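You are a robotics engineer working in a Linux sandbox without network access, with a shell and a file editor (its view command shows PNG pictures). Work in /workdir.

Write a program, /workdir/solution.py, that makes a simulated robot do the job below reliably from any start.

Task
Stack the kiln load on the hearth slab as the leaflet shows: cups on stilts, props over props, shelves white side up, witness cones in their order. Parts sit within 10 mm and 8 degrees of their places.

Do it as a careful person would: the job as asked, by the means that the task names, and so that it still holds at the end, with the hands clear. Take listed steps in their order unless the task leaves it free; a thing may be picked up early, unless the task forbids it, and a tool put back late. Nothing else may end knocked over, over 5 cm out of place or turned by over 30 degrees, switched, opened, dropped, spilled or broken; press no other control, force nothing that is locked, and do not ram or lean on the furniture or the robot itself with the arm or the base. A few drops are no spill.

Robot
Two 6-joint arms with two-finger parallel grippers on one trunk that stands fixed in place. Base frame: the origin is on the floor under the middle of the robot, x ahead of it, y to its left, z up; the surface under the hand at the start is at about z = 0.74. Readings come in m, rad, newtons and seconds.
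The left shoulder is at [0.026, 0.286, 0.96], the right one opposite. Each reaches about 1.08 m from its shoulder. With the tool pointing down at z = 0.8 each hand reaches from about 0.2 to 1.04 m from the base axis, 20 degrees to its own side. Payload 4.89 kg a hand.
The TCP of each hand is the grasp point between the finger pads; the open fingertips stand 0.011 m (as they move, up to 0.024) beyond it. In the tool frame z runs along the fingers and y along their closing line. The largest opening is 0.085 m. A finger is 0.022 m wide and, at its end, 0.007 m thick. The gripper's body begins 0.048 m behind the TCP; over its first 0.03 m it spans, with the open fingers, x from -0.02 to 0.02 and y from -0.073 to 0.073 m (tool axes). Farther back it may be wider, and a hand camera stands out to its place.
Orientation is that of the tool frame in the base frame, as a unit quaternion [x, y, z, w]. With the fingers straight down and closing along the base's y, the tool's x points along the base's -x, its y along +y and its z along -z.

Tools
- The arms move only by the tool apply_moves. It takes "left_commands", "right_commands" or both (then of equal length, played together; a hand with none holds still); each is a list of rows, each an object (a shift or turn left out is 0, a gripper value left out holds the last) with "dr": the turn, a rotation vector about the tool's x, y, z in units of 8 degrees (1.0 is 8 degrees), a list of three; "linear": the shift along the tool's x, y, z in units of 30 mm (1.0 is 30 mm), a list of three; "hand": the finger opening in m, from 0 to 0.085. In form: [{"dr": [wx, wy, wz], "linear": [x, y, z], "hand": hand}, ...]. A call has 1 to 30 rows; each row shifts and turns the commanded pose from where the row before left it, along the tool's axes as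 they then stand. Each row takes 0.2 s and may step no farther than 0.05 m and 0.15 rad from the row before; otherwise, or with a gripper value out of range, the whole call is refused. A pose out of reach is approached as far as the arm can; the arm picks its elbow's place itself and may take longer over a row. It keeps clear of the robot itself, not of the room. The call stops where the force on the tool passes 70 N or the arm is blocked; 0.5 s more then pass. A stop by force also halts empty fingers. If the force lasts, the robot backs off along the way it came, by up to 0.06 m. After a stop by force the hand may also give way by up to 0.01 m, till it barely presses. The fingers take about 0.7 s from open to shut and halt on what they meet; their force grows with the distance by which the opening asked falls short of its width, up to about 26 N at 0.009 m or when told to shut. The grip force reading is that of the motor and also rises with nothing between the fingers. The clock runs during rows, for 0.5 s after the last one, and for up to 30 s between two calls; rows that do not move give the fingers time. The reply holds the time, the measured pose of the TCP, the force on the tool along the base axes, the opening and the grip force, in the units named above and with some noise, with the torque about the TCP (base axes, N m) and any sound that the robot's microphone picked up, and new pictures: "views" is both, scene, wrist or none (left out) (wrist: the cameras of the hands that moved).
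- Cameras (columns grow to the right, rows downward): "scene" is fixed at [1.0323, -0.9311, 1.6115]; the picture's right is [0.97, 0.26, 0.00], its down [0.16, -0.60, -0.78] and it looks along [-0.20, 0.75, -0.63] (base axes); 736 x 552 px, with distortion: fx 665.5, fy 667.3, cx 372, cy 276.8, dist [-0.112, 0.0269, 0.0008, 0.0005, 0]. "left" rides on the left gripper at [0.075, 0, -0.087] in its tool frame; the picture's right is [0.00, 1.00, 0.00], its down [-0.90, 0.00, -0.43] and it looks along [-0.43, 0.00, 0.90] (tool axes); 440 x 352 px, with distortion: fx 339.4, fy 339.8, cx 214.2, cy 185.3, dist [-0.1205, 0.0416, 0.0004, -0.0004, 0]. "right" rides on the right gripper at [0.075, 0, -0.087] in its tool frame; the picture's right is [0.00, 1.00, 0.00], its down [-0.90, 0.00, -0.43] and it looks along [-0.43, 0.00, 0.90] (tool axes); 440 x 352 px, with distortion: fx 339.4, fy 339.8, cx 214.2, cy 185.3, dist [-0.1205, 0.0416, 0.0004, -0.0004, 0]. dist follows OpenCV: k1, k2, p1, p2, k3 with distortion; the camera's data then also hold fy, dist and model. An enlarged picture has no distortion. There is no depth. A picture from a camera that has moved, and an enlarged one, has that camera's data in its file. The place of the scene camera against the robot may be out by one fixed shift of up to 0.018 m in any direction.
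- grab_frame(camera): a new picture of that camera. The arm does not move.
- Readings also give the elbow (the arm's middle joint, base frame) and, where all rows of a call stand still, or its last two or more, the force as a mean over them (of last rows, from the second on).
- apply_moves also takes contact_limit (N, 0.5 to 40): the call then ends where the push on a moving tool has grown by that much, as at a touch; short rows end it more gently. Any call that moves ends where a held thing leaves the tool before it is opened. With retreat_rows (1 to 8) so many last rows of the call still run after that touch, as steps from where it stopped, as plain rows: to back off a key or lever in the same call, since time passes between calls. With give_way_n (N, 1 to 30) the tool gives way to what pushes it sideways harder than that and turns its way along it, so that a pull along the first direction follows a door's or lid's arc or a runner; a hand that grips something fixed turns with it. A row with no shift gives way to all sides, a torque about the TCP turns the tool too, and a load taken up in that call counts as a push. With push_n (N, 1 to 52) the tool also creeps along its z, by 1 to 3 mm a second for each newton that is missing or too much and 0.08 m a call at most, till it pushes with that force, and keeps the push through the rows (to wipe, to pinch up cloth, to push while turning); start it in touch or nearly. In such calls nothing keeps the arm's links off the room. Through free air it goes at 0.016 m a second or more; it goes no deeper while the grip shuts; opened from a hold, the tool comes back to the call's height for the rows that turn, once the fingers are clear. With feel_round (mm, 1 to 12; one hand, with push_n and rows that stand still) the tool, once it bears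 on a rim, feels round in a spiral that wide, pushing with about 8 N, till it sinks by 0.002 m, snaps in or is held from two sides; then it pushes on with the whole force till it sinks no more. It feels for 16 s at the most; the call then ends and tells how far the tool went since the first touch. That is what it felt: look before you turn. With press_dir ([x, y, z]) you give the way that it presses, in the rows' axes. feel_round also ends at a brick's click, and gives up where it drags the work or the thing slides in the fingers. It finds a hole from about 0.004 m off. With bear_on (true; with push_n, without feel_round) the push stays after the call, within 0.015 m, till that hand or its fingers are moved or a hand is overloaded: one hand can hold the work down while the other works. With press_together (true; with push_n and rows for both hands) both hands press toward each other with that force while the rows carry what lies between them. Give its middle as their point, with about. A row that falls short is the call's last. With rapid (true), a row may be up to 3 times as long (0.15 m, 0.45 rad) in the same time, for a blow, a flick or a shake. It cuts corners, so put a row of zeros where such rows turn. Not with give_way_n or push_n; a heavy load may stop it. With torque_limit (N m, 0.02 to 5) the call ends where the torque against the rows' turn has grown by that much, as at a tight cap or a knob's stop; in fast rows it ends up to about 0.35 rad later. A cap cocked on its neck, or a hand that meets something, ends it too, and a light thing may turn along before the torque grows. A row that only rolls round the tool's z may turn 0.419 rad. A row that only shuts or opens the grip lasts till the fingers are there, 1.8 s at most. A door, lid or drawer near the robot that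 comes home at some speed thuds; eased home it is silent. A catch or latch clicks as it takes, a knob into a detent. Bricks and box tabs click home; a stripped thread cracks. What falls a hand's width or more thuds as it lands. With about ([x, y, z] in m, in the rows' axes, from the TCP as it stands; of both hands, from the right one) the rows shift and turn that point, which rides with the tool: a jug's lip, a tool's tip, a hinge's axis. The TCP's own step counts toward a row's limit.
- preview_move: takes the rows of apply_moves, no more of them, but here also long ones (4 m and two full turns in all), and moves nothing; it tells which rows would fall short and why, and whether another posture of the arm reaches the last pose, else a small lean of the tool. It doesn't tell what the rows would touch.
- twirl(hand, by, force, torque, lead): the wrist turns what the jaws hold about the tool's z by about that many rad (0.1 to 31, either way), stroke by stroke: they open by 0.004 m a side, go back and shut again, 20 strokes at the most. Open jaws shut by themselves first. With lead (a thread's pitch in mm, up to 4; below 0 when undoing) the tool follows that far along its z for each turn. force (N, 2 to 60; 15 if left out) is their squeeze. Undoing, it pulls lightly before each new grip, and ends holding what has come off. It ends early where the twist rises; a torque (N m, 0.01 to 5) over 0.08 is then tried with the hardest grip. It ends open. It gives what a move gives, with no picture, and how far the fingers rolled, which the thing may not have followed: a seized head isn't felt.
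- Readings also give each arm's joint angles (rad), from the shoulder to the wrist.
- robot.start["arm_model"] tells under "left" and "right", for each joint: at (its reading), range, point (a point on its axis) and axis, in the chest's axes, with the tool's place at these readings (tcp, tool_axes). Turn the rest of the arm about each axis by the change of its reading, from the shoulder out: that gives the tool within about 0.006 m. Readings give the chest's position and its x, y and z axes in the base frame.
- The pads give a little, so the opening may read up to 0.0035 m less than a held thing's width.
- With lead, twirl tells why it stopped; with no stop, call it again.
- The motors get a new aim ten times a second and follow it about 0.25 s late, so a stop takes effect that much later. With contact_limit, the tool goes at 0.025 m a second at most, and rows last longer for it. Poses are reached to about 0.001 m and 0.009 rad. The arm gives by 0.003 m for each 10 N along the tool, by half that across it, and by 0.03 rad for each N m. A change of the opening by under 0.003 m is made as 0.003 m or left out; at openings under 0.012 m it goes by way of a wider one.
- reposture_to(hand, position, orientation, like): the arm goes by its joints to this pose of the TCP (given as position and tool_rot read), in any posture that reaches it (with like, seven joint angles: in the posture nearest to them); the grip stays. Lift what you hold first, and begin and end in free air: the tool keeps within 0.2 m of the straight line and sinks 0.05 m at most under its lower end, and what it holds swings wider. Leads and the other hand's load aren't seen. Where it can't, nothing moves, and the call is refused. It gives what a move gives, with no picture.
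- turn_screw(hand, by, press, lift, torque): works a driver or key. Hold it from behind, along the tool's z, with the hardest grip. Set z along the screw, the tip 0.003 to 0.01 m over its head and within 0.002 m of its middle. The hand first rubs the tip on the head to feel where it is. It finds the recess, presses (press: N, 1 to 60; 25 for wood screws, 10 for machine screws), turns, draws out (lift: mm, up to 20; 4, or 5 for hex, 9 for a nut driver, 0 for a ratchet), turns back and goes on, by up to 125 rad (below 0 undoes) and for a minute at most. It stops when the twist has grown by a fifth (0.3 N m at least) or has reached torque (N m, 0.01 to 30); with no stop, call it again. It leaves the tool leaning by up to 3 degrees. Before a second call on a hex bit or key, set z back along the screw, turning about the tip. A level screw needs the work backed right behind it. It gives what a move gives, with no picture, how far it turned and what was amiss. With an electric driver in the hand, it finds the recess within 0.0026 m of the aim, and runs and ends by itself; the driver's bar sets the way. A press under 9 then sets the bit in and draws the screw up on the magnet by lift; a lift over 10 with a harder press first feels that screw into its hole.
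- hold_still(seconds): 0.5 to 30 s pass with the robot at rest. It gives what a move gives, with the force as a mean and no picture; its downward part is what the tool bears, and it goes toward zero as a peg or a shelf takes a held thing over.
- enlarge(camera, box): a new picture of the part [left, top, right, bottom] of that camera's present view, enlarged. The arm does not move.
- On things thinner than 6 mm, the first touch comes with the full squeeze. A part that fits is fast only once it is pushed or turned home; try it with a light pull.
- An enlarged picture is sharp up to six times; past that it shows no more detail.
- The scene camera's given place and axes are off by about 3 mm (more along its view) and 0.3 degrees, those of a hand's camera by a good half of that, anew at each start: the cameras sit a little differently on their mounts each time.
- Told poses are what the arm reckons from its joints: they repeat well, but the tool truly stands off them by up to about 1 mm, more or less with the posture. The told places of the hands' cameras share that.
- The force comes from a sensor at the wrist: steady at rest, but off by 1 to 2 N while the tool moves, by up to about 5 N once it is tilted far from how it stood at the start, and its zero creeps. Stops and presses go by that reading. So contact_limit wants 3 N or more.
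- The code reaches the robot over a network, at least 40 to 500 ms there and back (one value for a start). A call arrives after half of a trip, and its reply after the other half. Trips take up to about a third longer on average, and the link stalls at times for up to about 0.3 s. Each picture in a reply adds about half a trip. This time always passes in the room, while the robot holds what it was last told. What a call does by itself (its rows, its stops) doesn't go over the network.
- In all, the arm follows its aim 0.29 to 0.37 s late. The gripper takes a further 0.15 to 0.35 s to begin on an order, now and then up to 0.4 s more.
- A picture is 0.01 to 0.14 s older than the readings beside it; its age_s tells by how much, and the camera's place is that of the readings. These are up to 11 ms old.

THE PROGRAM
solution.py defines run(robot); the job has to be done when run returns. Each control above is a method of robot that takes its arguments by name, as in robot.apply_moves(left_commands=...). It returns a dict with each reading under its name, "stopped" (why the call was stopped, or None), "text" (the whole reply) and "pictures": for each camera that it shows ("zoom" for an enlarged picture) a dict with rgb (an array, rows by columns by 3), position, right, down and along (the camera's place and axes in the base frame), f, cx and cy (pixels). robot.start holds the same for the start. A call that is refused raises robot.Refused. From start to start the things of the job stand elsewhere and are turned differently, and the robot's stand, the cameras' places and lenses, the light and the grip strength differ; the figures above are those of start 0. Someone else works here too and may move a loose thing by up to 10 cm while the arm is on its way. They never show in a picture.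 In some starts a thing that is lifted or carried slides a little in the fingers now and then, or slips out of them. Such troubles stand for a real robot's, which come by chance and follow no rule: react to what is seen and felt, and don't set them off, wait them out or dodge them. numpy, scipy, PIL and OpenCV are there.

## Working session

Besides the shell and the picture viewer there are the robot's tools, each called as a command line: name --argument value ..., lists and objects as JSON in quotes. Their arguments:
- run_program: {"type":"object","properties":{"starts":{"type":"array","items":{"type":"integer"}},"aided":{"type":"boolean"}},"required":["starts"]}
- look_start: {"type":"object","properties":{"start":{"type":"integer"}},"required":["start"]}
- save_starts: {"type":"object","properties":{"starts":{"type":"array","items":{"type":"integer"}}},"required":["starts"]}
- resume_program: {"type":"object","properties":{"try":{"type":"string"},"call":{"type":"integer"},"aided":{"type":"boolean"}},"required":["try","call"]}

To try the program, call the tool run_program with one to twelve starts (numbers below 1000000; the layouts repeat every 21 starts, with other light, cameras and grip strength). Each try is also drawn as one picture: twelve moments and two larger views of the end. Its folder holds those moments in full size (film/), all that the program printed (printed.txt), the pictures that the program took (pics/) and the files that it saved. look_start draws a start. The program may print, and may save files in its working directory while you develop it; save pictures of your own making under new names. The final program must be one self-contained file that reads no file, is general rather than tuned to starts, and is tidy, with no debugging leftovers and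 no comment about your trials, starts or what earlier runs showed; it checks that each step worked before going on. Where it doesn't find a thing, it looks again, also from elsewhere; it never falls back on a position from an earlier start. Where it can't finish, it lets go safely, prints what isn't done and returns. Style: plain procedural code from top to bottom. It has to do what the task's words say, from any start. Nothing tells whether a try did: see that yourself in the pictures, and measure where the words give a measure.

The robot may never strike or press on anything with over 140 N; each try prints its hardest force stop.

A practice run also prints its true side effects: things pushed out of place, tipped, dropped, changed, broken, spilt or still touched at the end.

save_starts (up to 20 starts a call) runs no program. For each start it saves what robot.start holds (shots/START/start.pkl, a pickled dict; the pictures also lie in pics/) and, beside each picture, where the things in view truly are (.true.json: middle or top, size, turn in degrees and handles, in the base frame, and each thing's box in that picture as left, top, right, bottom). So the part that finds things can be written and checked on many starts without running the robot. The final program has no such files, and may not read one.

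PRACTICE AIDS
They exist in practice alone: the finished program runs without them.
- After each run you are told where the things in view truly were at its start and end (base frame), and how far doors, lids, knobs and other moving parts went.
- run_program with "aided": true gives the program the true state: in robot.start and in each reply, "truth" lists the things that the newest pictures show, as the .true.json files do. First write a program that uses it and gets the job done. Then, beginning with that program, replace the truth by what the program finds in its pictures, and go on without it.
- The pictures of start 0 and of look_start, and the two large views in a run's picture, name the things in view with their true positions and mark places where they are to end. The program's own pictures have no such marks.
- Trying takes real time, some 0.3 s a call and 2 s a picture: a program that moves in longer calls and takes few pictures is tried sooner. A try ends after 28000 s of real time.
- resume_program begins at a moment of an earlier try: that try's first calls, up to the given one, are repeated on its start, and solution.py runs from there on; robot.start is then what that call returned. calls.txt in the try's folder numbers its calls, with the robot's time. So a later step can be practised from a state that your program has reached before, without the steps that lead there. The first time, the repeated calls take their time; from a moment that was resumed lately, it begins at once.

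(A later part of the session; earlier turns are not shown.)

```bash
cd /workdir && cat src/g_do.py
```

```text
# ---------------------------------------------------------------- measuring from close by

IN_HAND = np.array([0.001, 0.0007, 0.001, 0.003, 0.06, 0.003])
LOOSE_IN_HAND = np.array([0.002, 0.001, 0.002, 0.08, 0.1, 0.08])
SHELF_IN_HAND = np.array([0.01, 0.002, 0.01, 0.05, 0.15, 0.05])
ON_RIM = np.array([0.004, 0.004, 0.0, 0.05, 0.05, 0.05])


def look_closely(hand, name, sure=0.4):
    """Measures where a thing in front of the hand's camera stands. Tells whether it is there."""
    p, R, quality, _ = measured(name, [picture_of(hand)])
    if kind(name) in ('cone', 'stilt', 'holder') and quality > 0.3:
        zoom = enlarged(hand, carried(p, R, form_of(name)['rough']))
        p, R, quality, _ = settled(name, p, R, [zoom], thing_bodies([name]), 0.001, upright(R), KNOWN)
    print('  look %.2f' % quality, (p - state['places'][name][0]) * 1000, np.degrees(turn_vector(R @ state['places'][name][1].T)))  #D
    if quality > sure:
        note_place(name, p, R)
    return quality > sure


def fit_in_fingers(name, p, R, picture):
    """The fit of a held thing that should have this pose, but may have slid down or out along the fingers."""
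    tool, picture = picture['tool'][1], dict(picture, free=picture['inside'])

    def tried(at, axes, slack):
        at, axes, quality, _ = fit(form_of(name), KINDS[name][1], at, axes, [picture], slack, (), 0.0015, tool)
        return quality - 0.3 * np.linalg.norm(turn_vector(axes @ R.T)), at, axes

    fast = tried(p, R, IN_HAND)
    if fast[0] > 0.75:
        return fast
    ways = [-UP] + [tool @ about(1, swerve) @ UP for swerve in (0, -0.3, 0.3, -0.7, 0.7)]
    fits = [tried(p + slide * way, R, IN_HAND) for slide, way in product(np.arange(0.003, 0.031, 0.003), ways)]
    fits.sort(key=lambda option: -option[0])
    fits += [tried(*tried(at, axes, LOOSE_IN_HAND)[1:], LOOSE_IN_HAND) for _, at, axes in fits[:5]]
    slid = max(fits, key=lambda option: option[0])
    across = np.linalg.norm(np.cross(slid[1] - p, unit(p - picture['eye'])))
    return slid if slid[0] > 1.2 * fast[0] + 0.08 and across > 0.001 + 0.25 * np.linalg.norm(slid[1] - p) else fast


def look_at_held(hand):
    """Measures whether the thing has slid or turned in the fingers."""
    name, *grip = state['held'][hand]
    tool = pose(hand)
    p, R = joined(*tool, *grip)
    if name in SHELVES:
        pictures = view(other(hand), p, 0.36, 55, -10, ())
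        at, axes, quality, _ = fit(form_of(name), None, p, R, pictures, SHELF_IN_HAND, (), 0.005, tool[1])
    else:
        quality, at, axes = fit_in_fingers(name, p, R, picture_of(hand))
    slid = np.linalg.norm(at - p) > 0.003 or np.linalg.norm(turn_vector(axes @ R.T)) > 0.06
    print('  held %.2f' % quality, slid, (at - p) @ tool[1] * 1000, np.degrees(turn_vector(axes @ R.T)) @ tool[1], 'open %.1f' % (1000 * opening(hand)))  #D
    if quality > 0.4 and (slid or name in SHELVES):
        state['held'][hand] = (name, *joined(*inverted(*tool), at, axes))


# ---------------------------------------------------------------- taking

def set_grip(hand, width):
    return send(hand, [{'hand': float(np.clip(width, 0, WIDEST))}] + [{}] * 4)


def grips(hand, name):
    """Whether the fingers stand as they do round this thing."""
    width, _, _, squeeze, _ = GRIPS[kind(name)]
    return width - squeeze + 0.0015 < opening(hand) < width + 0.003


def approach(plan):
    """Goes to where the hand sees the thing from close by, and gives the plan for where it truly stands."""
    name, hand = plan['name'], plan['hand']
    park(other(hand))
    for _ in range(3):
        travel(hand, backed_off(hand, plan['stance'], plan['back'], 0.07, plan['width']), plan['width'], views='wrist')
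        if not look_closely(hand, name):
            forget(name)
            raise RuntimeError('the %s is not where it was' % name)
        earlier = plan
        plan = cramped_plan(name, plan) if 'trial' in plan else best_plan(name, plan['goal'], state['places'], hand)
        if plan['blockers'] or plan['cost'] == np.inf:
            raise RuntimeError('the way to the %s is not free' % name)
        if max(np.abs(a - b).max() / limit for a, b, limit in zip(plan['stance'], earlier['stance'], (0.012, 0.15))) < 1:
            break
    else:
        travel(hand, backed_off(hand, plan['stance'], plan['back'], 0.07, plan['width']), plan['width'])
    return plan


def take(plan):
    name, hand, (p, R, _) = plan['name'], plan['hand'], plan['stance']
    width, _, _, squeeze, _ = GRIPS[kind(name)]
    shift_to(hand, p + 0.05 * plan['back'], R, views='wrist')
    at, _, quality, _ = measured(name, [picture_of(hand)])
    print('  again %.2f' % quality, 1000 * (at - state['places'][name][0]))  #D
    if quality < 0.25 or np.linalg.norm(at - state['places'][name][0]) > (0.01 if name in SHELVES else 0.005):
        forget(name)
        raise RuntimeError('the %s has moved' % name)
    if lies_flat(name, state['places'][name]):
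        shift_to(hand, p + 0.004 * UP, R, 0.005, contact_limit=8)
        send(hand, downward(hand, 7), contact_limit=3)
        print('  touch', 1000 * (pose(hand)[0] - p), reading(hand, 'force'))  #D
    else:
        shift_to(hand, p, R, 0.005, contact_limit=8)
    missed_by = (p - pose(hand)[0]) @ R * [1, 0, 1]
    set_grip(hand, width - squeeze)
    print('  grip %.1f %.1f' % (1000 * opening(hand), reading(hand, 'grip_force')), (pose(hand)[0] - p) @ R * 1000)  #D
    if not grips(hand, name):
        set_grip(hand, plan['width'])
        raise RuntimeError('the fingers missed the ' + name)
    at, axes = inverted(*plan['grasp'])
    state['held'][hand] = (name, at + missed_by, axes)
    places = state['places']
    state['riders'] = {part: joined(*inverted(*places[name]), *places.pop(part)) for part in seated_in(name, places)}
    forget(name)
    if 'trial' in plan:
        shift_to(hand, p + 0.006 * UP, R, 0.003)
        shift_to(hand, p + 0.006 * UP + 0.055 * plan['back'], R, 0.005)
        back_off(hand, plan['back'], 0.04)
    else:
        back_off(hand, UP, 0.02)


# ---------------------------------------------------------------- setting down

HOVER = 0.032
# A cone's way into its socket: its lean toward one corner (degrees), that corner's shift outward, and its depth.
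WAY_IN = np.array([[16, -0.0035, -0.003], [16, -0.0035, 0.0013], [16, -0.0025, 0.002], [16, 0.0011, 0.0022],
                   [6, 0.0011, 0.0025], [0, 0.0007, 0.003], [0, 0.0007, 0.007]])
# How far that tends to push the holder, in its own frame.
CONES_PUSH = np.array([0.002, 0.0, 0.0])


def stance_for(hand, goal):
    """The best pose of the tool that puts the held thing at the goal, or None where there is no room for any."""
    name, *grip = state['held'][hand]
    folds = form_of(name)['folds'] or 36
    grasp = joined(0, about(2, 2 * np.pi * np.arange(folds) / folds), *inverted(*grip))
    p, R, flipped, cost, blocked = stances(hand, name, goal, grasp, *surroundings(hand, name, state['places']), 0.001,
                                           is_socket(name, goal))
    cost = np.where(blocked.any(-1), np.inf, cost + 0.4 * np.linalg.norm(R - pose(hand)[1], axis=(1, 2)))
    return (p[cost.argmin()], R[cost.argmin()], flipped) if cost.min() < np.inf else None


def resting_place(hand):
    """A free place on the table for the held thing."""
    for spot, turn in product(islice(free_spots(pose(hand)[0]), 12), (0.0, np.pi / 2, np.pi, -np.pi / 2)):
        if stance_for(hand, (spot, about(2, turn))):
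            return spot, about(2, turn)
    raise RuntimeError('there is no room to put the %s down' % state['held'][hand][0])


def downward(hand, millimetres):
    return [{'linear': list(pose(hand)[1].T @ -UP / 30)}] * millimetres


def touch_down(hand, p, R):
    """Lowers the tool through that pose till the held thing touches. Gives how far above the pose that was."""
    shift_to(hand, p + HOVER * UP, R)
    if not straight(hand, p + 0.004 * UP, R, 0.004, contact_limit=6)['stopped']:
        send(hand, downward(hand, 10), contact_limit=3)
    still_holding(hand)
    return pose(hand)[0][2] - p[2]


def still_holding(hand):
    if not grips(hand, state['held'][hand][0]):
        raise RuntimeError('the %s has left the fingers' % state['held'][hand][0])


def sight_on_rim(hand):
    """Measures the holder and the held cone, which rests on it, in one picture. Gives the tool's pose that has
    the cone's foot in the mouth of its socket."""
    name, *grip = state['held'][hand]
    tool, top = pose(hand), form_of('holder')['height']
    p, R = joined(*tool, *grip)
    holder = state['places']['holder']
    zoom = enlarged(hand, np.concatenate([carried(p, R, form_of(name)['rough']), carried(*holder, oblong(0.043, 0.0135, top))]))
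    others = [body_of(name, p, R)] + thing_bodies(['holder'])
    *holder, sure, _ = fit(form_of('holder'), 'terracotta', *holder, [zoom], RESTING + [0, 0, 0.0005, 0, 0, 0], others, 0.002)
    p[2] = holder[0][2] + top
    p, R, quality, _ = fit(form_of(name), KINDS[name][1], p, R, [dict(zoom, free=zoom['inside'])], ON_RIM, (), 0.002)
    socket = joined(*holder, np.r_[np.subtract(LOAD[name], LOAD['holder'])[:2], top], np.eye(3))
    turns = socket[1] @ about(2, np.radians([0, 120, 240]))
    turn = turns[np.einsum('nij,ij->n', turns, R).argmax()] @ R.T
    print('   rim %.2f %.2f' % (sure, quality), 'holder', (holder[0] - state['places']['holder'][0]) * 1000, 'cone', (p - joined(*tool, *grip)[0]) * 1000, 'to go', (socket[0] - p) * 1000, np.degrees(turn_vector(turn)))  #D
    if min(sure, quality) < 0.3:
        raise RuntimeError('the %s does not show over its socket' % name)
    note_place('holder', np.r_[holder[0][:2], state['places']['holder'][0][2]], holder[1])
    state['held'][hand] = (name, *joined(*inverted(*tool), p, R))
    return socket[0] + turn @ (tool[0] - p), turn @ tool[1]


def lead_in(hand, p, R):
    """From the tool's pose at the socket's mouth: leans the cone, dips one corner in, draws that into the socket's
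    corner, rights the cone and lowers it till the fingers are just over the holder. Tells whether it went freely."""
    foot, axes = joined(p, R, *state['held'][hand][1:])
    deepest = np.clip(carried(p, R, np.concatenate(finger_ends(opening(hand))))[:, 2].min() - foot[2] - 0.001, 0.003, 0.007)
    ways = []
    for corner in carried(foot, axes, ring(CONE_FOOT, 0, 3)):
        out = unit(corner - foot)
        turns = turn_matrix(np.radians(WAY_IN[:, :1]) * np.cross(UP, out))
        points = corner + WAY_IN[:, 1:2] * out - np.minimum(WAY_IN[:, 2:], deepest) * UP + turns @ (p - corner)
        q, ok = inverse(hand, points[3], turns[3] @ R)
        ways.append((ok * arm_gap(hand, q, gripper_balls(opening(hand)), obstacles(hand)), list(zip(points, turns @ R))))
    way = max(ways, key=lambda option: option[0])[1]
    print('   ways', np.array([w[0] for w in ways]) * 1000, 'deepest %.1f' % (1000 * deepest))  #D
    lifted = (pose(hand)[0] + 0.004 * UP, pose(hand)[1])
    checked(send(hand, rows_between(*pose(hand), *lifted, 0.002) + rows_between(*lifted, *way[0], 0.002, 0.05)))
    print('   start', (pose(hand)[0] - way[0][0]) * 1000)  #D
    rows = [row for a, b in zip([pose(hand)] + way[1:], way[1:]) for row in rows_between(*a, *b, 0.0015, 0.035)]
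    stopped = send(hand, rows, contact_limit=4)['stopped']
    print('   end', len(rows), (pose(hand)[0] - way[-1][0]) * 1000, reading(hand, 'force'))  #D
    return not stopped or pose(hand)[0][2] < way[-1][0][2] + 0.001


def insert(hand, p, R):
    """Sets a cone on the rim beside its socket, measures it there, and leads it in."""
    p = p + SOCKET_DEPTH * UP
    for _ in range(3):
        high = touch_down(hand, p + 0.0035 * unit(R[:, 0] * [1, 1, 0]), R)
        print('   level %.1f' % (1000 * high))  #D
        if not -0.0045 < high < 0.008:
            raise RuntimeError('the cone did not meet the holder')
        p, R = sight_on_rim(hand)
        if lead_in(hand, p, R):
            return still_holding(hand)
        shift_to(hand, pose(hand)[0] + 0.015 * UP, step=0.004)
    raise RuntimeError('the cone does not go into its socket')


def let_go(hand, level):
    """Opens the fingers round a thing that rests at that level, and draws them back."""
    name, *grip = state['held'].pop(hand)
    p, R = joined(*pose(hand), *grip)
    place = state['places'][name] = (np.r_[p[:2], level], about(2, heading(R[:, 0])))
    state['places'].update({part: joined(*place, *seat) for part, seat in state['riders'].items()})
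    set_grip(hand, open_width(name))
    back_off(hand, -pose(hand)[1][:, 2], 0.06, views='wrist')


def nipped(name):
    """Whether a held thing is a cone that lay flat. It would spring out of the fingers if it were pressed down."""
    return lies_flat(name, state['lost'][name])


def set_down(hand, goal):
    name = state['held'][hand][0]
    if name == 'holder' and not state['riders']:
        goal = joined(*goal, -CONES_PUSH, np.eye(3))
    for look in (True, False):
        stance = stance_for(hand, goal)
        if stance is None:
            raise RuntimeError('the hand has no room to set the %s down' % name)
        if look:
            travel(hand, backed_off(hand, stance, UP, HOVER), views=None if name in SHELVES else 'wrist')
            look_at_held(hand)
        elif np.abs(stance[1] - pose(hand)[1]).max() > 0.2:
            travel(hand, backed_off(hand, stance, UP, HOVER))
    if is_socket(name, goal):
        insert(hand, *stance[:2])
    elif nipped(name):
        shift_to(hand, stance[0] + 0.005 * UP, stance[1])
        send(hand, downward(hand, 4), contact_limit=3)
    else:
        high = touch_down(hand, *stance[:2])
        print('  down %.1f' % (high * 1000), (pose(hand)[0] - stance[0])[:2] * 1000, reading(hand, 'force'))  #D
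        if goal[0][2] > TABLE and not -0.005 < high < 0.008:
            raise RuntimeError('the %s did not come to rest where it should' % name)
    let_go(hand, goal[0][2])
    if is_socket(name, goal):
        look_closely(hand, 'holder')
    if not look_closely(other(hand) if name in SHELVES else hand, name):
        forget(name)
        raise RuntimeError('the %s does not stand where it was set down' % name)
    print('  off', (state['places'][name][0] - goal[0]) @ goal[1] * 1000, np.degrees(heading((goal[1].T @ state['places'][name][1])[:, 0])).round(1))  #D


# ---------------------------------------------------------------- the job

def get_clear():
    """After a trouble: notes what has left the fingers, and takes both hands off whatever may be near them."""
    for hand in HANDS:
        if hand in state['held'] and not grips(hand, state['held'][hand][0]):
            name, *grip = state['held'].pop(hand)
            state['lost'].update(dict.fromkeys([name, *state['riders']], joined(*pose(hand), *grip)))
        for zones, way in (([], UP if hand in state['held'] else -pose(hand)[1][:, 2]), (unsafe_zones(), UP)):
            state['unknown'] = zones
            if arm_gap(hand, joints(hand), hand_balls(hand), obstacles(hand)) < 0.015:
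                back_off(hand, way, 0.02)


def advance(name, setbacks):
    """One move toward the step that sets this part in its place."""
    if state['held']:
        state['unknown'] = []
        (hand, (part, *_)), = state['held'].items()
        goal = goal_of(name, state['places'])
        direct = part == name and (setbacks < 3 or name in SHELVES) and not nipped(name) and stance_for(hand, goal)
        set_down(hand, goal if direct else resting_place(hand))
    elif unseen():
        take_stock()
        if unseen():
            raise RuntimeError('the %s was not found' % unseen()[0])
        return
    else:
        plan = next_plan(name)
        print(plan['name'], plan['hand'], '%.1f' % plan['cost'], 'tilt %.0f' % np.degrees(np.arccos(-plan['stance'][1][2, 2] * 0.99999)), 'aside' if not plan['goal'] or plan['goal'][0][2] < 0.75 else '', plan.get('gaps', ''))  #D
        try:
            plan = approach(plan)
            take(plan)
        except RuntimeError:
            state['shunned'][plan['hand']].append(plan['stance'][:2])
            raise
        set_down(plan['hand'], plan['goal'] or resting_place(plan['hand']))
    if in_place(name, state['places']) and (not to_do() or to_do()[0] in SHELVES):
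        take_stock()


def attempt(action, *arguments):
    """Runs an action, and tells whether it went through."""
    try:
        action(*arguments)
        return True
    except Exception as trouble:
        print('Trouble:', trouble)
        if not isinstance(trouble, RuntimeError): print('CRASH', traceback.format_exc())  #D
        return False


def put_aside(hand):
    set_down(hand, resting_place(hand))


def put_back(hand):
    """Takes the held thing back over the place that it came from."""
    name, *grip = state['held'][hand]
    p, R = joined(*state['lost'][name], *inverted(*grip))
    travel(hand, backed_off(hand, (p, R, False), UP, 0.03))


def lower_and_open(hand):
    name = state['held'][hand][0]
    straight(hand, pose(hand)[0] * [1, 1, 0] + TABLE * UP, step=0.004, contact_limit=4)
    del state['held'][hand]
    set_grip(hand, open_width(name))
    back_off(hand, -pose(hand)[1][:, 2], 0.06)


def finish():
    """Lets go of whatever is still held, and takes the hands away."""
    for hand in HANDS:
        for action in (put_aside, put_back, lower_and_open):
            if hand in state['held']:
                attempt(action, hand)
        attempt(park, hand)
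    print('Not done: ' + ', '.join(to_do()) if to_do() else 'The load is stacked.')


def stack():
    setbacks, moves = dict.fromkeys(LOAD, 0), 0
    while to_do() and moves < 70 and max(setbacks.values()) < 8:
        name, moves = to_do()[0], moves + 1
        if not attempt(advance, name, setbacks[name]):
            setbacks[name] += 1
            attempt(get_clear)


def run(robot):
    state.update({'robot': robot, 'places': {}, 'held': {}, 'clutter': [], 'unknown': [], 'grey': {}, 'lens': {},
                  'shunned': {hand: [] for hand in HANDS},
                  'mount': {hand: np.zeros(6) for hand in HANDS}, 'table end': 0.2, 'lost': {}, 'riders': {}})
    noted(robot.start)
    if any(attempt(get_to_know) for _ in range(3)):
        stack()
    finish()
```

run_program --starts '[126,127,128,129,130,131,132,133,134,144,145,146]' --aided true

```text
start 126: the program ran to its end; ended at 837 s after 266 calls; force stops 0; side effects: none; picture: runs/042_start126/film.png
truly, at the start (base frame, m): hearth slab middle [0.806, 0.039, 0.755], turned -46.0 degrees; tall kiln prop middle [0.677, 0.266, 0.772], turned 133.0 degrees; short kiln prop middle [0.731, 0.203, 0.765], turned 157.0 degrees; tall kiln prop middle [0.745, 0.379, 0.772], turned 122.0 degrees; short kiln prop middle [0.671, 0.178, 0.765], turned 41.0 degrees; tall kiln prop middle [0.566, 0.27, 0.772], turned 167.0 degrees; short kiln prop middle [0.673, -0.029, 0.765], turned 67.0 degrees; kiln stilt middle [0.627, 0.126, 0.746], turned -160.0 degrees; chalky espresso cup middle [0.648, 0.346, 0.761], turned 104.0 degrees; kiln stilt middle [0.539, 0.092, 0.746], turned 114.0 degrees; chalky espresso cup middle [0.744, -0.095, 0.761], turned -66.0 degrees; kiln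 shelf middle [0.994, -0.11, 0.826], turned 135.0 degrees; kiln shelf middle [1.028, -0.144, 0.826], turned 135.0 degrees; cone holder middle [0.572, -0.092, 0.746], turned 107.0 degrees; witness cone middle [0.936, -0.315, 0.76], turned 172.0 degrees; witness cone middle [0.832, -0.219, 0.76], turned -96.0 degrees
truly, at the end (base frame, m): hearth slab middle [0.806, 0.039, 0.755], turned -46.0 degrees; tall kiln prop middle [0.721, 0.041, 0.802], turned 133.0 degrees; short kiln prop middle [0.722, 0.041, 0.869], turned 151.0 degrees; short kiln prop middle [0.804, -0.046, 0.869], turned 41.0 degrees; tall kiln prop middle [0.802, -0.045, 0.802], turned 172.0 degrees; chalky espresso cup middle [0.84, 0.013, 0.804], turned -70.0 degrees; kiln shelf middle [0.806, 0.039, 0.839], turned -136.0 degrees; kiln shelf middle [0.806, 0.04, 0.898], turned -136.0 degrees; cone holder middle [0.797, 0.032, 0.85], turned -47.0 degrees; witness cone middle [0.797, 0.03, 0.868], turned -167.0 degrees; witness cone middle [0.813, 0.013, 0.868], turned 73.0 degrees; terracotta salt dish middle [0.798, 0.031, 0.914], turned -60.0 degrees
[265] The load is stacked.

start 127: the program ran to its end; ended at 714 s after 264 calls; force stops 0; side effects: none; picture: runs/042_start127/film.png
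truly, at the start (base frame, m): hearth slab middle [0.808, 0.07, 0.755], turned -44.0 degrees; tall kiln prop middle [0.558, -0.005, 0.772], turned -55.0 degrees; short kiln prop middle [0.755, 0.332, 0.765], turned -37.0 degrees; tall kiln prop middle [0.705, 0.229, 0.772], turned -94.0 degrees; short kiln prop middle [0.674, 0.111, 0.765], turned 48.0 degrees; tall kiln prop middle [0.554, 0.084, 0.772], turned 84.0 degrees; short kiln prop middle [0.475, 0.166, 0.765], turned -167.0 degrees; kiln stilt middle [0.525, 0.203, 0.746], turned 1.0 degrees; chalky espresso cup middle [0.581, -0.083, 0.761], turned -105.0 degrees; kiln stilt middle [0.655, 0.17, 0.746], turned -57.0 degrees; chalky espresso cup middle [0.674, 0.322, 0.761], turned -97.0 degrees; kiln shelf middle [1.001, -0.109, 0.826], turned 135.0 degrees; kiln shelf middle [1.036, -0.142, 0.826], turned 135.0 degrees; cone holder middle [0.753, -0.081, 0.746], turned -81.0 degrees; witness cone middle [0.742, -0.249, 0.76], turned -102.0 degrees; witness cone middle [0.872, -0.108, 0.76], turned -25.0 degrees
truly, at the end (base frame, m): hearth slab middle [0.808, 0.07, 0.755], turned -44.0 degrees; tall kiln prop middle [0.723, 0.067, 0.802], turned -59.0 degrees; short kiln prop middle [0.811, -0.018, 0.869], turned -32.0 degrees; tall kiln prop middle [0.809, -0.017, 0.802], turned -96.0 degrees; short kiln prop middle [0.724, 0.066, 0.869], turned 52.0 degrees; kiln stilt middle [0.845, 0.045, 0.776], turned -46.0 degrees; chalky espresso cup middle [0.845, 0.044, 0.804], turned -96.0 degrees; kiln shelf middle [0.808, 0.07, 0.839], turned -134.0 degrees; kiln shelf middle [0.807, 0.071, 0.898], turned -133.0 degrees; cone holder middle [0.801, 0.058, 0.85], turned -43.0 degrees; witness cone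 middle [0.802, 0.056, 0.868], turned -163.0 degrees; witness cone middle [0.818, 0.041, 0.868], turned 77.0 degrees; terracotta salt dish middle [0.802, 0.062, 0.914], turned -40.0 degrees
[263] The load is stacked.

start 128: the program ran to its end; ended at 828 s after 279 calls; force stops 0; side effects: none; picture: runs/042_start128/film.png
truly, at the start (base frame, m): hearth slab middle [0.806, 0.029, 0.755], turned -45.0 degrees; tall kiln prop middle [0.622, 0.166, 0.772], turned 143.0 degrees; short kiln prop middle [0.526, 0.031, 0.765], turned 160.0 degrees; tall kiln prop middle [0.569, 0.066, 0.772], turned 151.0 degrees; short kiln prop middle [0.586, 0.006, 0.765], turned 112.0 degrees; tall kiln prop middle [0.745, 0.164, 0.772], turned -58.0 degrees; short kiln prop middle [0.771, 0.432, 0.765], turned -98.0 degrees; kiln stilt middle [0.707, -0.125, 0.746], turned -7.0 degrees; chalky espresso cup middle [0.661, 0.08, 0.761], turned -150.0 degrees; kiln stilt middle [0.616, 0.251, 0.746], turned 117.0 degrees; chalky espresso cup middle [0.552, 0.193, 0.761], turned 72.0 degrees; kiln shelf middle [1.043, -0.117, 0.826], turned 135.0 degrees; kiln shelf middle [1.08, -0.147, 0.826], turned 135.0 degrees; cone holder middle [0.644, -0.044, 0.746], turned -138.0 degrees; witness cone middle [0.882, -0.083, 0.76], turned -79.0 degrees; witness cone middle [0.963, -0.279, 0.76], turned 108.0 degrees
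truly, at the end (base frame, m): hearth slab middle [0.806, 0.029, 0.755], turned -45.0 degrees; tall kiln prop middle [0.806, -0.054, 0.802], turned 151.0 degrees; short kiln prop middle [0.721, 0.029, 0.869], turned 110.0 degrees; tall kiln prop middle [0.72, 0.029, 0.802], turned -58.0 degrees; short kiln prop middle [0.806, -0.056, 0.869], turned -88.0 degrees; chalky espresso cup middle [0.779, 0.065, 0.804], turned -151.0 degrees; kiln stilt middle [0.78, 0.064, 0.776], turned 74.0 degrees; kiln shelf middle [0.806, 0.03, 0.839], turned -135.0 degrees; kiln shelf middle [0.806, 0.03, 0.898], turned -135.0 degrees; cone holder middle [0.795, 0.022, 0.85], turned -47.0 degrees; witness cone middle [0.793, 0.023, 0.868], turned 73.0 degrees; witness cone middle [0.815, 0.004, 0.868], turned -47.0 degrees; terracotta salt dish middle [0.8, 0.022, 0.914], turned -105.0 degrees
[278] The load is stacked.

start 129: the program ran to its end; ended at 764 s after 265 calls; force stops 0; side effects: none; picture: runs/042_start129/film.png
truly, at the start (base frame, m): hearth slab middle [0.778, 0.062, 0.755], turned -50.0 degrees; tall kiln prop middle [0.771, -0.18, 0.772], turned -128.0 degrees; short kiln prop middle [0.738, 0.236, 0.765], turned -29.0 degrees; tall kiln prop middle [0.531, 0.185, 0.772], turned 127.0 degrees; short kiln prop middle [0.552, -0.038, 0.765], turned -147.0 degrees; tall kiln prop middle [0.662, 0.297, 0.772], turned -83.0 degrees; short kiln prop middle [0.632, 0.197, 0.765], turned -107.0 degrees; kiln stilt middle [0.747, 0.336, 0.746], turned 34.0 degrees; chalky espresso cup middle [0.572, 0.046, 0.761], turned 17.0 degrees; kiln stilt middle [0.45, 0.062, 0.746], turned 84.0 degrees; chalky espresso cup middle [0.567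, 0.244, 0.761], turned -97.0 degrees; kiln shelf middle [0.999, -0.14, 0.826], turned 0.0 degrees; kiln shelf middle [1.025, -0.181, 0.826], turned 0.0 degrees; cone holder middle [0.682, -0.103, 0.746], turned -120.0 degrees; witness cone middle [0.878, -0.069, 0.76], turned 161.0 degrees; witness cone middle [0.93, -0.039, 0.76], turned -172.0 degrees
truly, at the end (base frame, m): hearth slab middle [0.778, 0.062, 0.755], turned -50.0 degrees; tall kiln prop middle [0.771, -0.024, 0.802], turned -132.0 degrees; short kiln prop middle [0.771, -0.023, 0.869], turned -28.0 degrees; tall kiln prop middle [0.693, 0.068, 0.802], turned -87.0 degrees; short kiln prop middle [0.694, 0.069, 0.869], turned -119.0 degrees; kiln stilt middle [0.812, 0.033, 0.776], turned 72.0 degrees; chalky espresso cup middle [0.812, 0.035, 0.804], turned -102.0 degrees; kiln shelf middle [0.778, 0.062, 0.839], turned -140.0 degrees; kiln shelf middle [0.778, 0.063, 0.898], turned -139.0 degrees; cone holder middle [0.77, 0.055, 0.85], turned -50.0 degrees; witness cone middle [0.768, 0.056, 0.868], turned 69.0 degrees; witness cone middle [0.786, 0.035, 0.868], turned 70.0 degrees; terracotta salt dish middle [0.77, 0.056, 0.914], turned -114.0 degrees
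[264] The load is stacked.

start 130: the program ran to its end; ended at 912 s after 299 calls; force stops 0; side effects: none; picture: runs/042_start130/film.png
truly, at the start (base frame, m): hearth slab middle [0.802, 0.042, 0.755], turned -127.0 degrees; tall kiln prop middle [0.784, 0.44, 0.772], turned -132.0 degrees; short kiln prop middle [0.685, 0.115, 0.765], turned -20.0 degrees; tall kiln prop middle [0.797, 0.35, 0.772], turned -100.0 degrees; short kiln prop middle [0.625, 0.054, 0.765], turned 131.0 degrees; tall kiln prop middle [0.742, 0.272, 0.772], turned 28.0 degrees; short kiln prop middle [0.554, 0.161, 0.765], turned -14.0 degrees; kiln stilt middle [0.69, 0.19, 0.746], turned 35.0 degrees; chalky espresso cup middle [0.508, 0.212, 0.761], turned 102.0 degrees; kiln stilt middle [0.472, 0.046, 0.746], turned 81.0 degrees; chalky espresso cup middle [0.572, -0.004, 0.761], turned -160.0 degrees; kiln shelf middle [1.03, -0.139, 0.826], turned 0.0 degrees; kiln shelf middle [1.044, -0.186, 0.826], turned 0.0 degrees; cone holder middle [0.594, -0.1, 0.746], turned 21.0 degrees; witness cone middle [0.759, -0.154, 0.76], turned 62.0 degrees; witness cone middle [0.87, -0.105, 0.76], turned -146.0 degrees
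truly, at the end (base frame, m): hearth slab middle [0.802, 0.042, 0.755], turned -127.0 degrees; tall kiln prop middle [0.717, 0.03, 0.802], turned -130.0 degrees; short kiln prop middle [0.791, 0.126, 0.869], turned 66.0 degrees; tall kiln prop middle [0.851, 0.006, 0.802], turned -37.0 degrees; short kiln prop middle [0.851, 0.005, 0.869], turned 168.0 degrees; tall kiln prop middle [0.792, 0.127, 0.802], turned 16.0 degrees; short kiln prop middle [0.718, 0.031, 0.869], turned -18.0 degrees; kiln stilt middle [0.782, 0.003, 0.776], turned 113.0 degrees; chalky espresso cup middle [0.784, 0.004, 0.804], turned -158.0 degrees; kiln shelf middle [0.801, 0.04, 0.839], turned -127.0 degrees; kiln shelf middle [0.801, 0.041, 0.898], turned -127.0 degrees; cone holder middle [0.797, 0.052, 0.85], turned -127.0 degrees; witness cone middle [0.781, 0.032, 0.868], turned -7.0 degrees; terracotta salt dish middle [0.793, 0.048, 0.914], turned 101.0 degrees
[88] Trouble: a move was stopped: stopped in row 8 (right hand): the held thing left the tool; the commanded p
[298] The load is stacked.

start 131: the program ran to its end; ended at 908 s after 299 calls; force stops 0; side effects: none; picture: runs/042_start131/film.png
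truly, at the start (base frame, m): hearth slab middle [0.816, 0.065, 0.755], turned -43.0 degrees; tall kiln prop middle [0.503, 0.031, 0.772], turned -40.0 degrees; short kiln prop middle [0.592, 0.139, 0.765], turned -169.0 degrees; tall kiln prop middle [0.666, 0.313, 0.772], turned -6.0 degrees; short kiln prop middle [0.615, -0.106, 0.765], turned 133.0 degrees; tall kiln prop middle [0.752, 0.417, 0.772], turned 179.0 degrees; short kiln prop middle [0.581, -0.036, 0.765], turned -143.0 degrees; kiln stilt middle [0.658, 0.03, 0.746], turned 87.0 degrees; chalky espresso cup middle [0.578, 0.317, 0.761], turned 36.0 degrees; kiln stilt middle [0.679, 0.174, 0.746], turned 111.0 degrees; chalky espresso cup middle [0.553, 0.207, 0.761], turned -58.0 degrees; kiln shelf middle [0.992, -0.116, 0.826], turned 135.0 degrees; kiln shelf middle [1.027, -0.149, 0.826], turned 135.0 degrees; cone holder middle [0.725, -0.094, 0.746], turned -74.0 degrees; witness cone middle [0.821, -0.219, 0.76], turned -172.0 degrees; witness cone middle [1.033, -0.264, 0.76], turned -162.0 degrees
truly, at the end (base frame, m): hearth slab middle [0.816, 0.065, 0.755], turned -43.0 degrees; tall kiln prop middle [0.821, -0.019, 0.802], turned -43.0 degrees; short kiln prop middle [0.821, -0.018, 0.869], turned -175.0 degrees; tall kiln prop middle [0.732, 0.063, 0.802], turned 0.0 degrees; short kiln prop middle [0.732, 0.063, 0.869], turned 140.0 degrees; kiln stilt middle [0.854, 0.042, 0.776], turned 76.0 degrees; chalky espresso cup middle [0.855, 0.043, 0.804], turned 22.0 degrees; kiln shelf middle [0.817, 0.067, 0.839], turned -132.0 degrees; kiln shelf middle [0.816, 0.067, 0.898], turned -132.0 degrees; cone holder middle [0.811, 0.056, 0.85], turned -42.0 degrees; witness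 cone middle [0.829, 0.038, 0.868], turned 78.0 degrees; terracotta salt dish middle [0.811, 0.058, 0.914], turned 111.0 degrees
[298] The load is stacked.

start 132: the program ran to its end; ended at 1920 s after 448 calls; force stops 0; side effects: none; picture: runs/042_start132/film.png
truly, at the start (base frame, m): hearth slab middle [0.78, 0.004, 0.755], turned -43.0 degrees; tall kiln prop middle [0.626, 0.163, 0.772], turned -13.0 degrees; short kiln prop middle [0.651, 0.114, 0.765], turned 136.0 degrees; tall kiln prop middle [0.686, 0.347, 0.772], turned -56.0 degrees; short kiln prop middle [0.516, -0.085, 0.765], turned 43.0 degrees; tall kiln prop middle [0.741, 0.142, 0.772], turned 57.0 degrees; short kiln prop middle [0.675, 0.219, 0.765], turned -75.0 degrees; kiln stilt middle [0.532, -0.004, 0.746], turned 175.0 degrees; chalky espresso cup middle [0.566, 0.108, 0.761], turned 38.0 degrees; kiln stilt middle [0.569, 0.253, 0.746], turned -167.0 degrees; chalky espresso cup middle [0.52, 0.178, 0.761], turned -71.0 degrees; kiln shelf middle [1.018, -0.108, 0.826], turned 135.0 degrees; kiln shelf middle [1.047, -0.146, 0.826], turned 135.0 degrees; cone holder middle [0.771, -0.209, 0.746], turned -112.0 degrees; witness cone middle [0.891, -0.12, 0.76], turned -68.0 degrees; witness cone middle [1.079, -0.209, 0.76], turned 57.0 degrees
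truly, at the end (base frame, m): hearth slab middle [0.78, 0.004, 0.755], turned -43.0 degrees; tall kiln prop middle [0.784, -0.082, 0.802], turned -18.0 degrees; short kiln prop middle [0.651, 0.114, 0.765], turned 136.0 degrees; short kiln prop middle [0.516, -0.085, 0.765], turned 43.0 degrees; tall kiln prop middle [0.697, 0.001, 0.802], turned 79.0 degrees; short kiln prop middle [0.675, 0.219, 0.765], turned -75.0 degrees; kiln stilt middle [0.753, 0.04, 0.776], turned -164.0 degrees; chalky espresso cup middle [0.754, 0.04, 0.804], turned 41.0 degrees; kiln stilt middle [0.818, -0.021, 0.776], turned -163.0 degrees; chalky espresso cup middle [0.817, -0.021, 0.804], turned -73.0 degrees; kiln shelf middle [0.778, 0.004, 0.839], turned -132.0 degrees; kiln shelf middle [1.047, -0.146, 0.826], turned -50.0 degrees; cone holder middle [0.775, -0.006, 0.85], turned -43.0 degrees; witness cone middle [0.756, 0.014, 0.868], turned -43.0 degrees; witness cone middle [0.776, -0.005, 0.868], turned -43.0 degrees; witness cone middle [0.791, -0.422, 0.76], turned 0.0 degrees
[210] Trouble: the purple cone does not show over its socket
[223] Trouble: the purple cone does not show over its socket
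[236] Trouble: the purple cone does not show over its socket
[273] Trouble: the cone does not go into its socket
[447] Not done: holder, yellow cone, pink cone, purple cone, first short prop, second short prop, third short prop, second shelf, dish

start 133: the program ran to its end; ended at 826 s after 262 calls; force stops 0; side effects: none; picture: runs/042_start133/film.png
truly, at the start (base frame, m): hearth slab middle [0.806, 0.029, 0.755], turned -45.0 degrees; tall kiln prop middle [0.695, 0.103, 0.772], turned -145.0 degrees; short kiln prop middle [0.723, -0.079, 0.765], turned -160.0 degrees; tall kiln prop middle [0.52, 0.139, 0.772], turned 48.0 degrees; short kiln prop middle [0.624, 0.024, 0.765], turned -161.0 degrees; tall kiln prop middle [0.636, 0.257, 0.772], turned 30.0 degrees; short kiln prop middle [0.767, 0.186, 0.765], turned -90.0 degrees; kiln stilt middle [0.591, 0.087, 0.746], turned 65.0 degrees; chalky espresso cup middle [0.59, 0.188, 0.761], turned 118.0 degrees; kiln stilt middle [0.712, 0.385, 0.746], turned 121.0 degrees; chalky espresso cup middle [0.636, -0.076, 0.761], turned -38.0 degrees; kiln shelf middle [1.002, -0.124, 0.826], turned 135.0 degrees; kiln shelf middle [1.033, -0.161, 0.826], turned 135.0 degrees; cone holder middle [0.672, -0.151, 0.746], turned -136.0 degrees; witness cone middle [0.95, -0.248, 0.76], turned 109.0 degrees; witness cone middle [0.728, 0.162, 0.76], turned 89.0 degrees
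truly, at the end (base frame, m): hearth slab middle [0.806, 0.029, 0.755], turned -45.0 degrees; tall kiln prop middle [0.805, -0.057, 0.802], turned -145.0 degrees; short kiln prop middle [0.805, -0.058, 0.869], turned -160.0 degrees; tall kiln prop middle [0.72, 0.027, 0.802], turned 8.0 degrees; short kiln prop middle [0.721, 0.028, 0.869], turned -88.0 degrees; kiln stilt middle [0.842, 0.002, 0.776], turned 77.0 degrees; chalky espresso cup middle [0.841, 0.004, 0.804], turned 29.0 degrees; kiln shelf middle [0.807, 0.028, 0.839], turned -135.0 degrees; kiln shelf middle [0.806, 0.028, 0.898], turned -135.0 degrees; cone holder middle [0.797, 0.019, 0.85], turned -44.0 degrees; witness cone middle [0.798, 0.017, 0.868], turned -165.0 degrees; witness cone middle [0.817, -0.002, 0.868], turned -164.0 degrees; terracotta salt dish middle [0.798, 0.02, 0.914], turned -135.0 degrees
[261] The load is stacked.

start 134: the program ran to its end; ended at 756 s after 267 calls; force stops 0; side effects: none; picture: runs/042_start134/film.png
truly, at the start (base frame, m): hearth slab middle [0.815, 0.066, 0.755], turned -43.0 degrees; tall kiln prop middle [0.695, -0.018, 0.772], turned -31.0 degrees; short kiln prop middle [0.685, 0.213, 0.765], turned 16.0 degrees; tall kiln prop middle [0.641, 0.184, 0.772], turned -143.0 degrees; short kiln prop middle [0.609, 0.266, 0.765], turned 43.0 degrees; tall kiln prop middle [0.575, 0.137, 0.772], turned 61.0 degrees; short kiln prop middle [0.709, 0.29, 0.765], turned 82.0 degrees; kiln stilt middle [0.484, 0.009, 0.746], turned -141.0 degrees; chalky espresso cup middle [0.631, 0.078, 0.761], turned 132.0 degrees; kiln stilt middle [0.749, 0.372, 0.746], turned -68.0 degrees; chalky espresso cup middle [0.559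, 0.044, 0.761], turned 23.0 degrees; kiln shelf middle [1.024, -0.114, 0.826], turned 135.0 degrees; kiln shelf middle [1.058, -0.148, 0.826], turned 135.0 degrees; cone holder middle [0.589, -0.062, 0.746], turned -128.0 degrees; witness cone middle [0.902, -0.045, 0.76], turned -109.0 degrees; witness cone middle [0.777, -0.177, 0.76], turned -137.0 degrees
truly, at the end (base frame, m): hearth slab middle [0.815, 0.066, 0.755], turned -43.0 degrees; tall kiln prop middle [0.73, 0.062, 0.802], turned -15.0 degrees; short kiln prop middle [0.73, 0.062, 0.869], turned 13.0 degrees; tall kiln prop middle [0.818, -0.02, 0.802], turned 61.0 degrees; short kiln prop middle [0.818, -0.02, 0.869], turned 86.0 degrees; kiln stilt middle [0.852, 0.042, 0.776], turned -43.0 degrees; chalky espresso cup middle [0.851, 0.041, 0.804], turned 25.0 degrees; kiln shelf middle [0.816, 0.065, 0.839], turned -132.0 degrees; kiln shelf middle [0.815, 0.065, 0.898], turned -133.0 degrees; cone holder middle [0.807, 0.056, 0.85], turned -42.0 degrees; witness cone middle [0.809, 0.057, 0.868], turned -42.0 degrees; witness cone middle [0.825, 0.039, 0.868], turned 78.0 degrees; terracotta salt dish middle [0.81, 0.057, 0.914], turned 114.0 degrees
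[266] The load is stacked.

start 144: the program ran to its end; ended at 791 s after 273 calls; force stops 0; side effects: none; picture: runs/042_start144/film.png
truly, at the start (base frame, m): hearth slab middle [0.848, -0.005, 0.755], turned -36.0 degrees; tall kiln prop middle [0.713, 0.177, 0.772], turned 155.0 degrees; short kiln prop middle [0.775, -0.125, 0.765], turned 138.0 degrees; tall kiln prop middle [0.759, 0.152, 0.772], turned 101.0 degrees; short kiln prop middle [0.804, 0.32, 0.765], turned 143.0 degrees; tall kiln prop middle [0.74, 0.083, 0.772], turned 117.0 degrees; short kiln prop middle [0.624, 0.015, 0.765], turned 160.0 degrees; kiln stilt middle [0.584, -0.061, 0.746], turned -137.0 degrees; chalky espresso cup middle [0.684, 0.309, 0.761], turned -24.0 degrees; kiln stilt middle [0.47, 0.129, 0.746], turned 140.0 degrees; chalky espresso cup middle [0.616, 0.205, 0.761], turned -152.0 degrees; kiln shelf middle [1.051, -0.164, 0.826], turned 135.0 degrees; kiln shelf middle [1.093, -0.189, 0.826], turned 135.0 degrees; cone holder middle [0.816, -0.26, 0.746], turned -28.0 degrees; witness cone middle [0.782, -0.192, 0.76], turned 85.0 degrees; witness cone middle [0.686, -0.144, 0.76], turned 135.0 degrees
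truly, at the end (base frame, m): hearth slab middle [0.848, -0.005, 0.755], turned -36.0 degrees; tall kiln prop middle [0.862, -0.087, 0.802], turned 123.0 degrees; short kiln prop middle [0.86, -0.089, 0.869], turned 145.0 degrees; tall kiln prop middle [0.765, -0.019, 0.802], turned 120.0 degrees; short kiln prop middle [0.765, -0.018, 0.869], turned 159.0 degrees; kiln stilt middle [0.889, -0.024, 0.776], turned -156.0 degrees; chalky espresso cup middle [0.888, -0.024, 0.804], turned -151.0 degrees; kiln shelf middle [0.848, -0.005, 0.839], turned -126.0 degrees; kiln shelf middle [0.848, -0.004, 0.898], turned -125.0 degrees; cone holder middle [0.84, -0.014, 0.85], turned -35.0 degrees; witness cone middle [0.842, -0.012, 0.868], turned -35.0 degrees; witness cone middle [0.863, -0.032, 0.868], turned -155.0 degrees; terracotta salt dish middle [0.841, -0.014, 0.914], turned 121.0 degrees
[130] Trouble: the fingers missed the holder
[132] Trouble: the holder is not where it was
[272] The load is stacked.

start 145: the program ran to its end; ended at 909 s after 292 calls; force stops 0; side effects: none; picture: runs/042_start145/film.png
truly, at the start (base frame, m): hearth slab middle [0.812, 0.042, 0.755], turned -41.0 degrees; tall kiln prop middle [0.603, 0.268, 0.772], turned 61.0 degrees; short kiln prop middle [0.665, -0.173, 0.765], turned 110.0 degrees; tall kiln prop middle [0.619, 0.013, 0.772], turned 48.0 degrees; short kiln prop middle [0.679, 0.236, 0.765], turned 98.0 degrees; tall kiln prop middle [0.669, 0.114, 0.772], turned -153.0 degrees; short kiln prop middle [0.838, 0.375, 0.765], turned 94.0 degrees; kiln stilt middle [0.73, 0.156, 0.746], turned 52.0 degrees; chalky espresso cup middle [0.599, 0.154, 0.761], turned -16.0 degrees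; kiln stilt middle [0.506, 0.057, 0.746], turned -30.0 degrees; chalky espresso cup middle [0.5, 0.196, 0.761], turned -106.0 degrees; kiln shelf middle [1.004, -0.132, 0.826], turned 135.0 degrees; kiln shelf middle [1.038, -0.165, 0.826], turned 135.0 degrees; cone holder middle [0.779, -0.208, 0.746], turned 107.0 degrees; witness cone middle [0.706, -0.101, 0.76], turned 143.0 degrees; witness cone middle [0.566, 0.011, 0.76], turned -136.0 degrees
truly, at the end (base frame, m): hearth slab middle [0.812, 0.042, 0.755], turned -41.0 degrees; short kiln prop middle [0.819, -0.041, 0.869], turned 103.0 degrees; tall kiln prop middle [0.727, 0.036, 0.802], turned 55.0 degrees; tall kiln prop middle [0.819, -0.043, 0.802], turned -157.0 degrees; short kiln prop middle [0.729, 0.037, 0.869], turned 124.0 degrees; chalky espresso cup middle [0.786, 0.078, 0.804], turned -17.0 degrees; kiln shelf middle [0.812, 0.042, 0.839], turned -131.0 degrees; kiln shelf middle [0.812, 0.043, 0.898], turned -131.0 degrees; cone holder middle [0.806, 0.035, 0.85], turned -43.0 degrees; witness cone middle [0.804, 0.036, 0.868], turned 77.0 degrees; witness cone middle [0.828, 0.018, 0.868], turned -43.0 degrees; terracotta salt dish middle [0.806, 0.034, 0.914], turned 42.0 degrees
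[216] Trouble: a move was stopped: stopped in row 5 (right hand): the held thing left the tool; the commanded 
[291] The load is stacked.

start 146: the program ran to its end; ended at 1011 s after 297 calls; force stops 0; side effects: none; picture: runs/042_start146/film.png
truly, at the start (base frame, m): hearth slab middle [0.804, 0.035, 0.755], turned -38.0 degrees; tall kiln prop middle [0.697, 0.235, 0.772], turned -61.0 degrees; short kiln prop middle [0.508, 0.185, 0.765], turned 135.0 degrees; tall kiln prop middle [0.745, 0.192, 0.772], turned 130.0 degrees; short kiln prop middle [0.658, -0.014, 0.765], turned 160.0 degrees; tall kiln prop middle [0.764, 0.389, 0.772], turned -29.0 degrees; short kiln prop middle [0.609, 0.347, 0.765], turned 75.0 degrees; kiln stilt middle [0.493, 0.087, 0.746], turned -2.0 degrees; chalky espresso cup middle [0.526, -0.009, 0.761], turned 94.0 degrees; kiln stilt middle [0.584, 0.075, 0.746], turned 73.0 degrees; chalky espresso cup middle [0.683, -0.119, 0.761], turned -87.0 degrees; kiln shelf middle [1.02, -0.111, 0.826], turned 135.0 degrees; kiln shelf middle [1.056, -0.143, 0.826], turned 135.0 degrees; cone holder middle [0.583, 0.225, 0.746], turned 75.0 degrees; witness cone middle [0.811, -0.239, 0.76], turned 51.0 degrees; witness cone middle [0.599, -0.102, 0.76], turned -4.0 degrees
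truly, at the end (base frame, m): hearth slab middle [0.804, 0.035, 0.755], turned -38.0 degrees; tall kiln prop middle [0.72, 0.025, 0.802], turned -57.0 degrees; short kiln prop middle [0.719, 0.024, 0.869], turned 139.0 degrees; tall kiln prop middle [0.814, -0.048, 0.802], turned 144.0 degrees; short kiln prop middle [0.813, -0.048, 0.869], turned 164.0 degrees; kiln stilt middle [0.842, 0.016, 0.776], turned -36.0 degrees; chalky espresso cup middle [0.842, 0.016, 0.804], turned -77.0 degrees; kiln shelf middle [0.804, 0.034, 0.839], turned -128.0 degrees; kiln shelf middle [0.803, 0.035, 0.898], turned -127.0 degrees; cone holder middle [0.795, 0.027, 0.85], turned -37.0 degrees; witness cone middle [0.793, 0.028, 0.868], turned 83.0 degrees; witness cone middle [0.814, 0.012, 0.868], turned 84.0 degrees; terracotta salt dish middle [0.797, 0.027, 0.914], turned 55.0 degrees
[124] Trouble: a move was stopped: stopped in row 5 (right hand): the held thing left the tool; the commanded 
[273] Trouble: the fingers missed the dish
[276] Trouble: the dish is not where it was
[296] The load is stacked.
```

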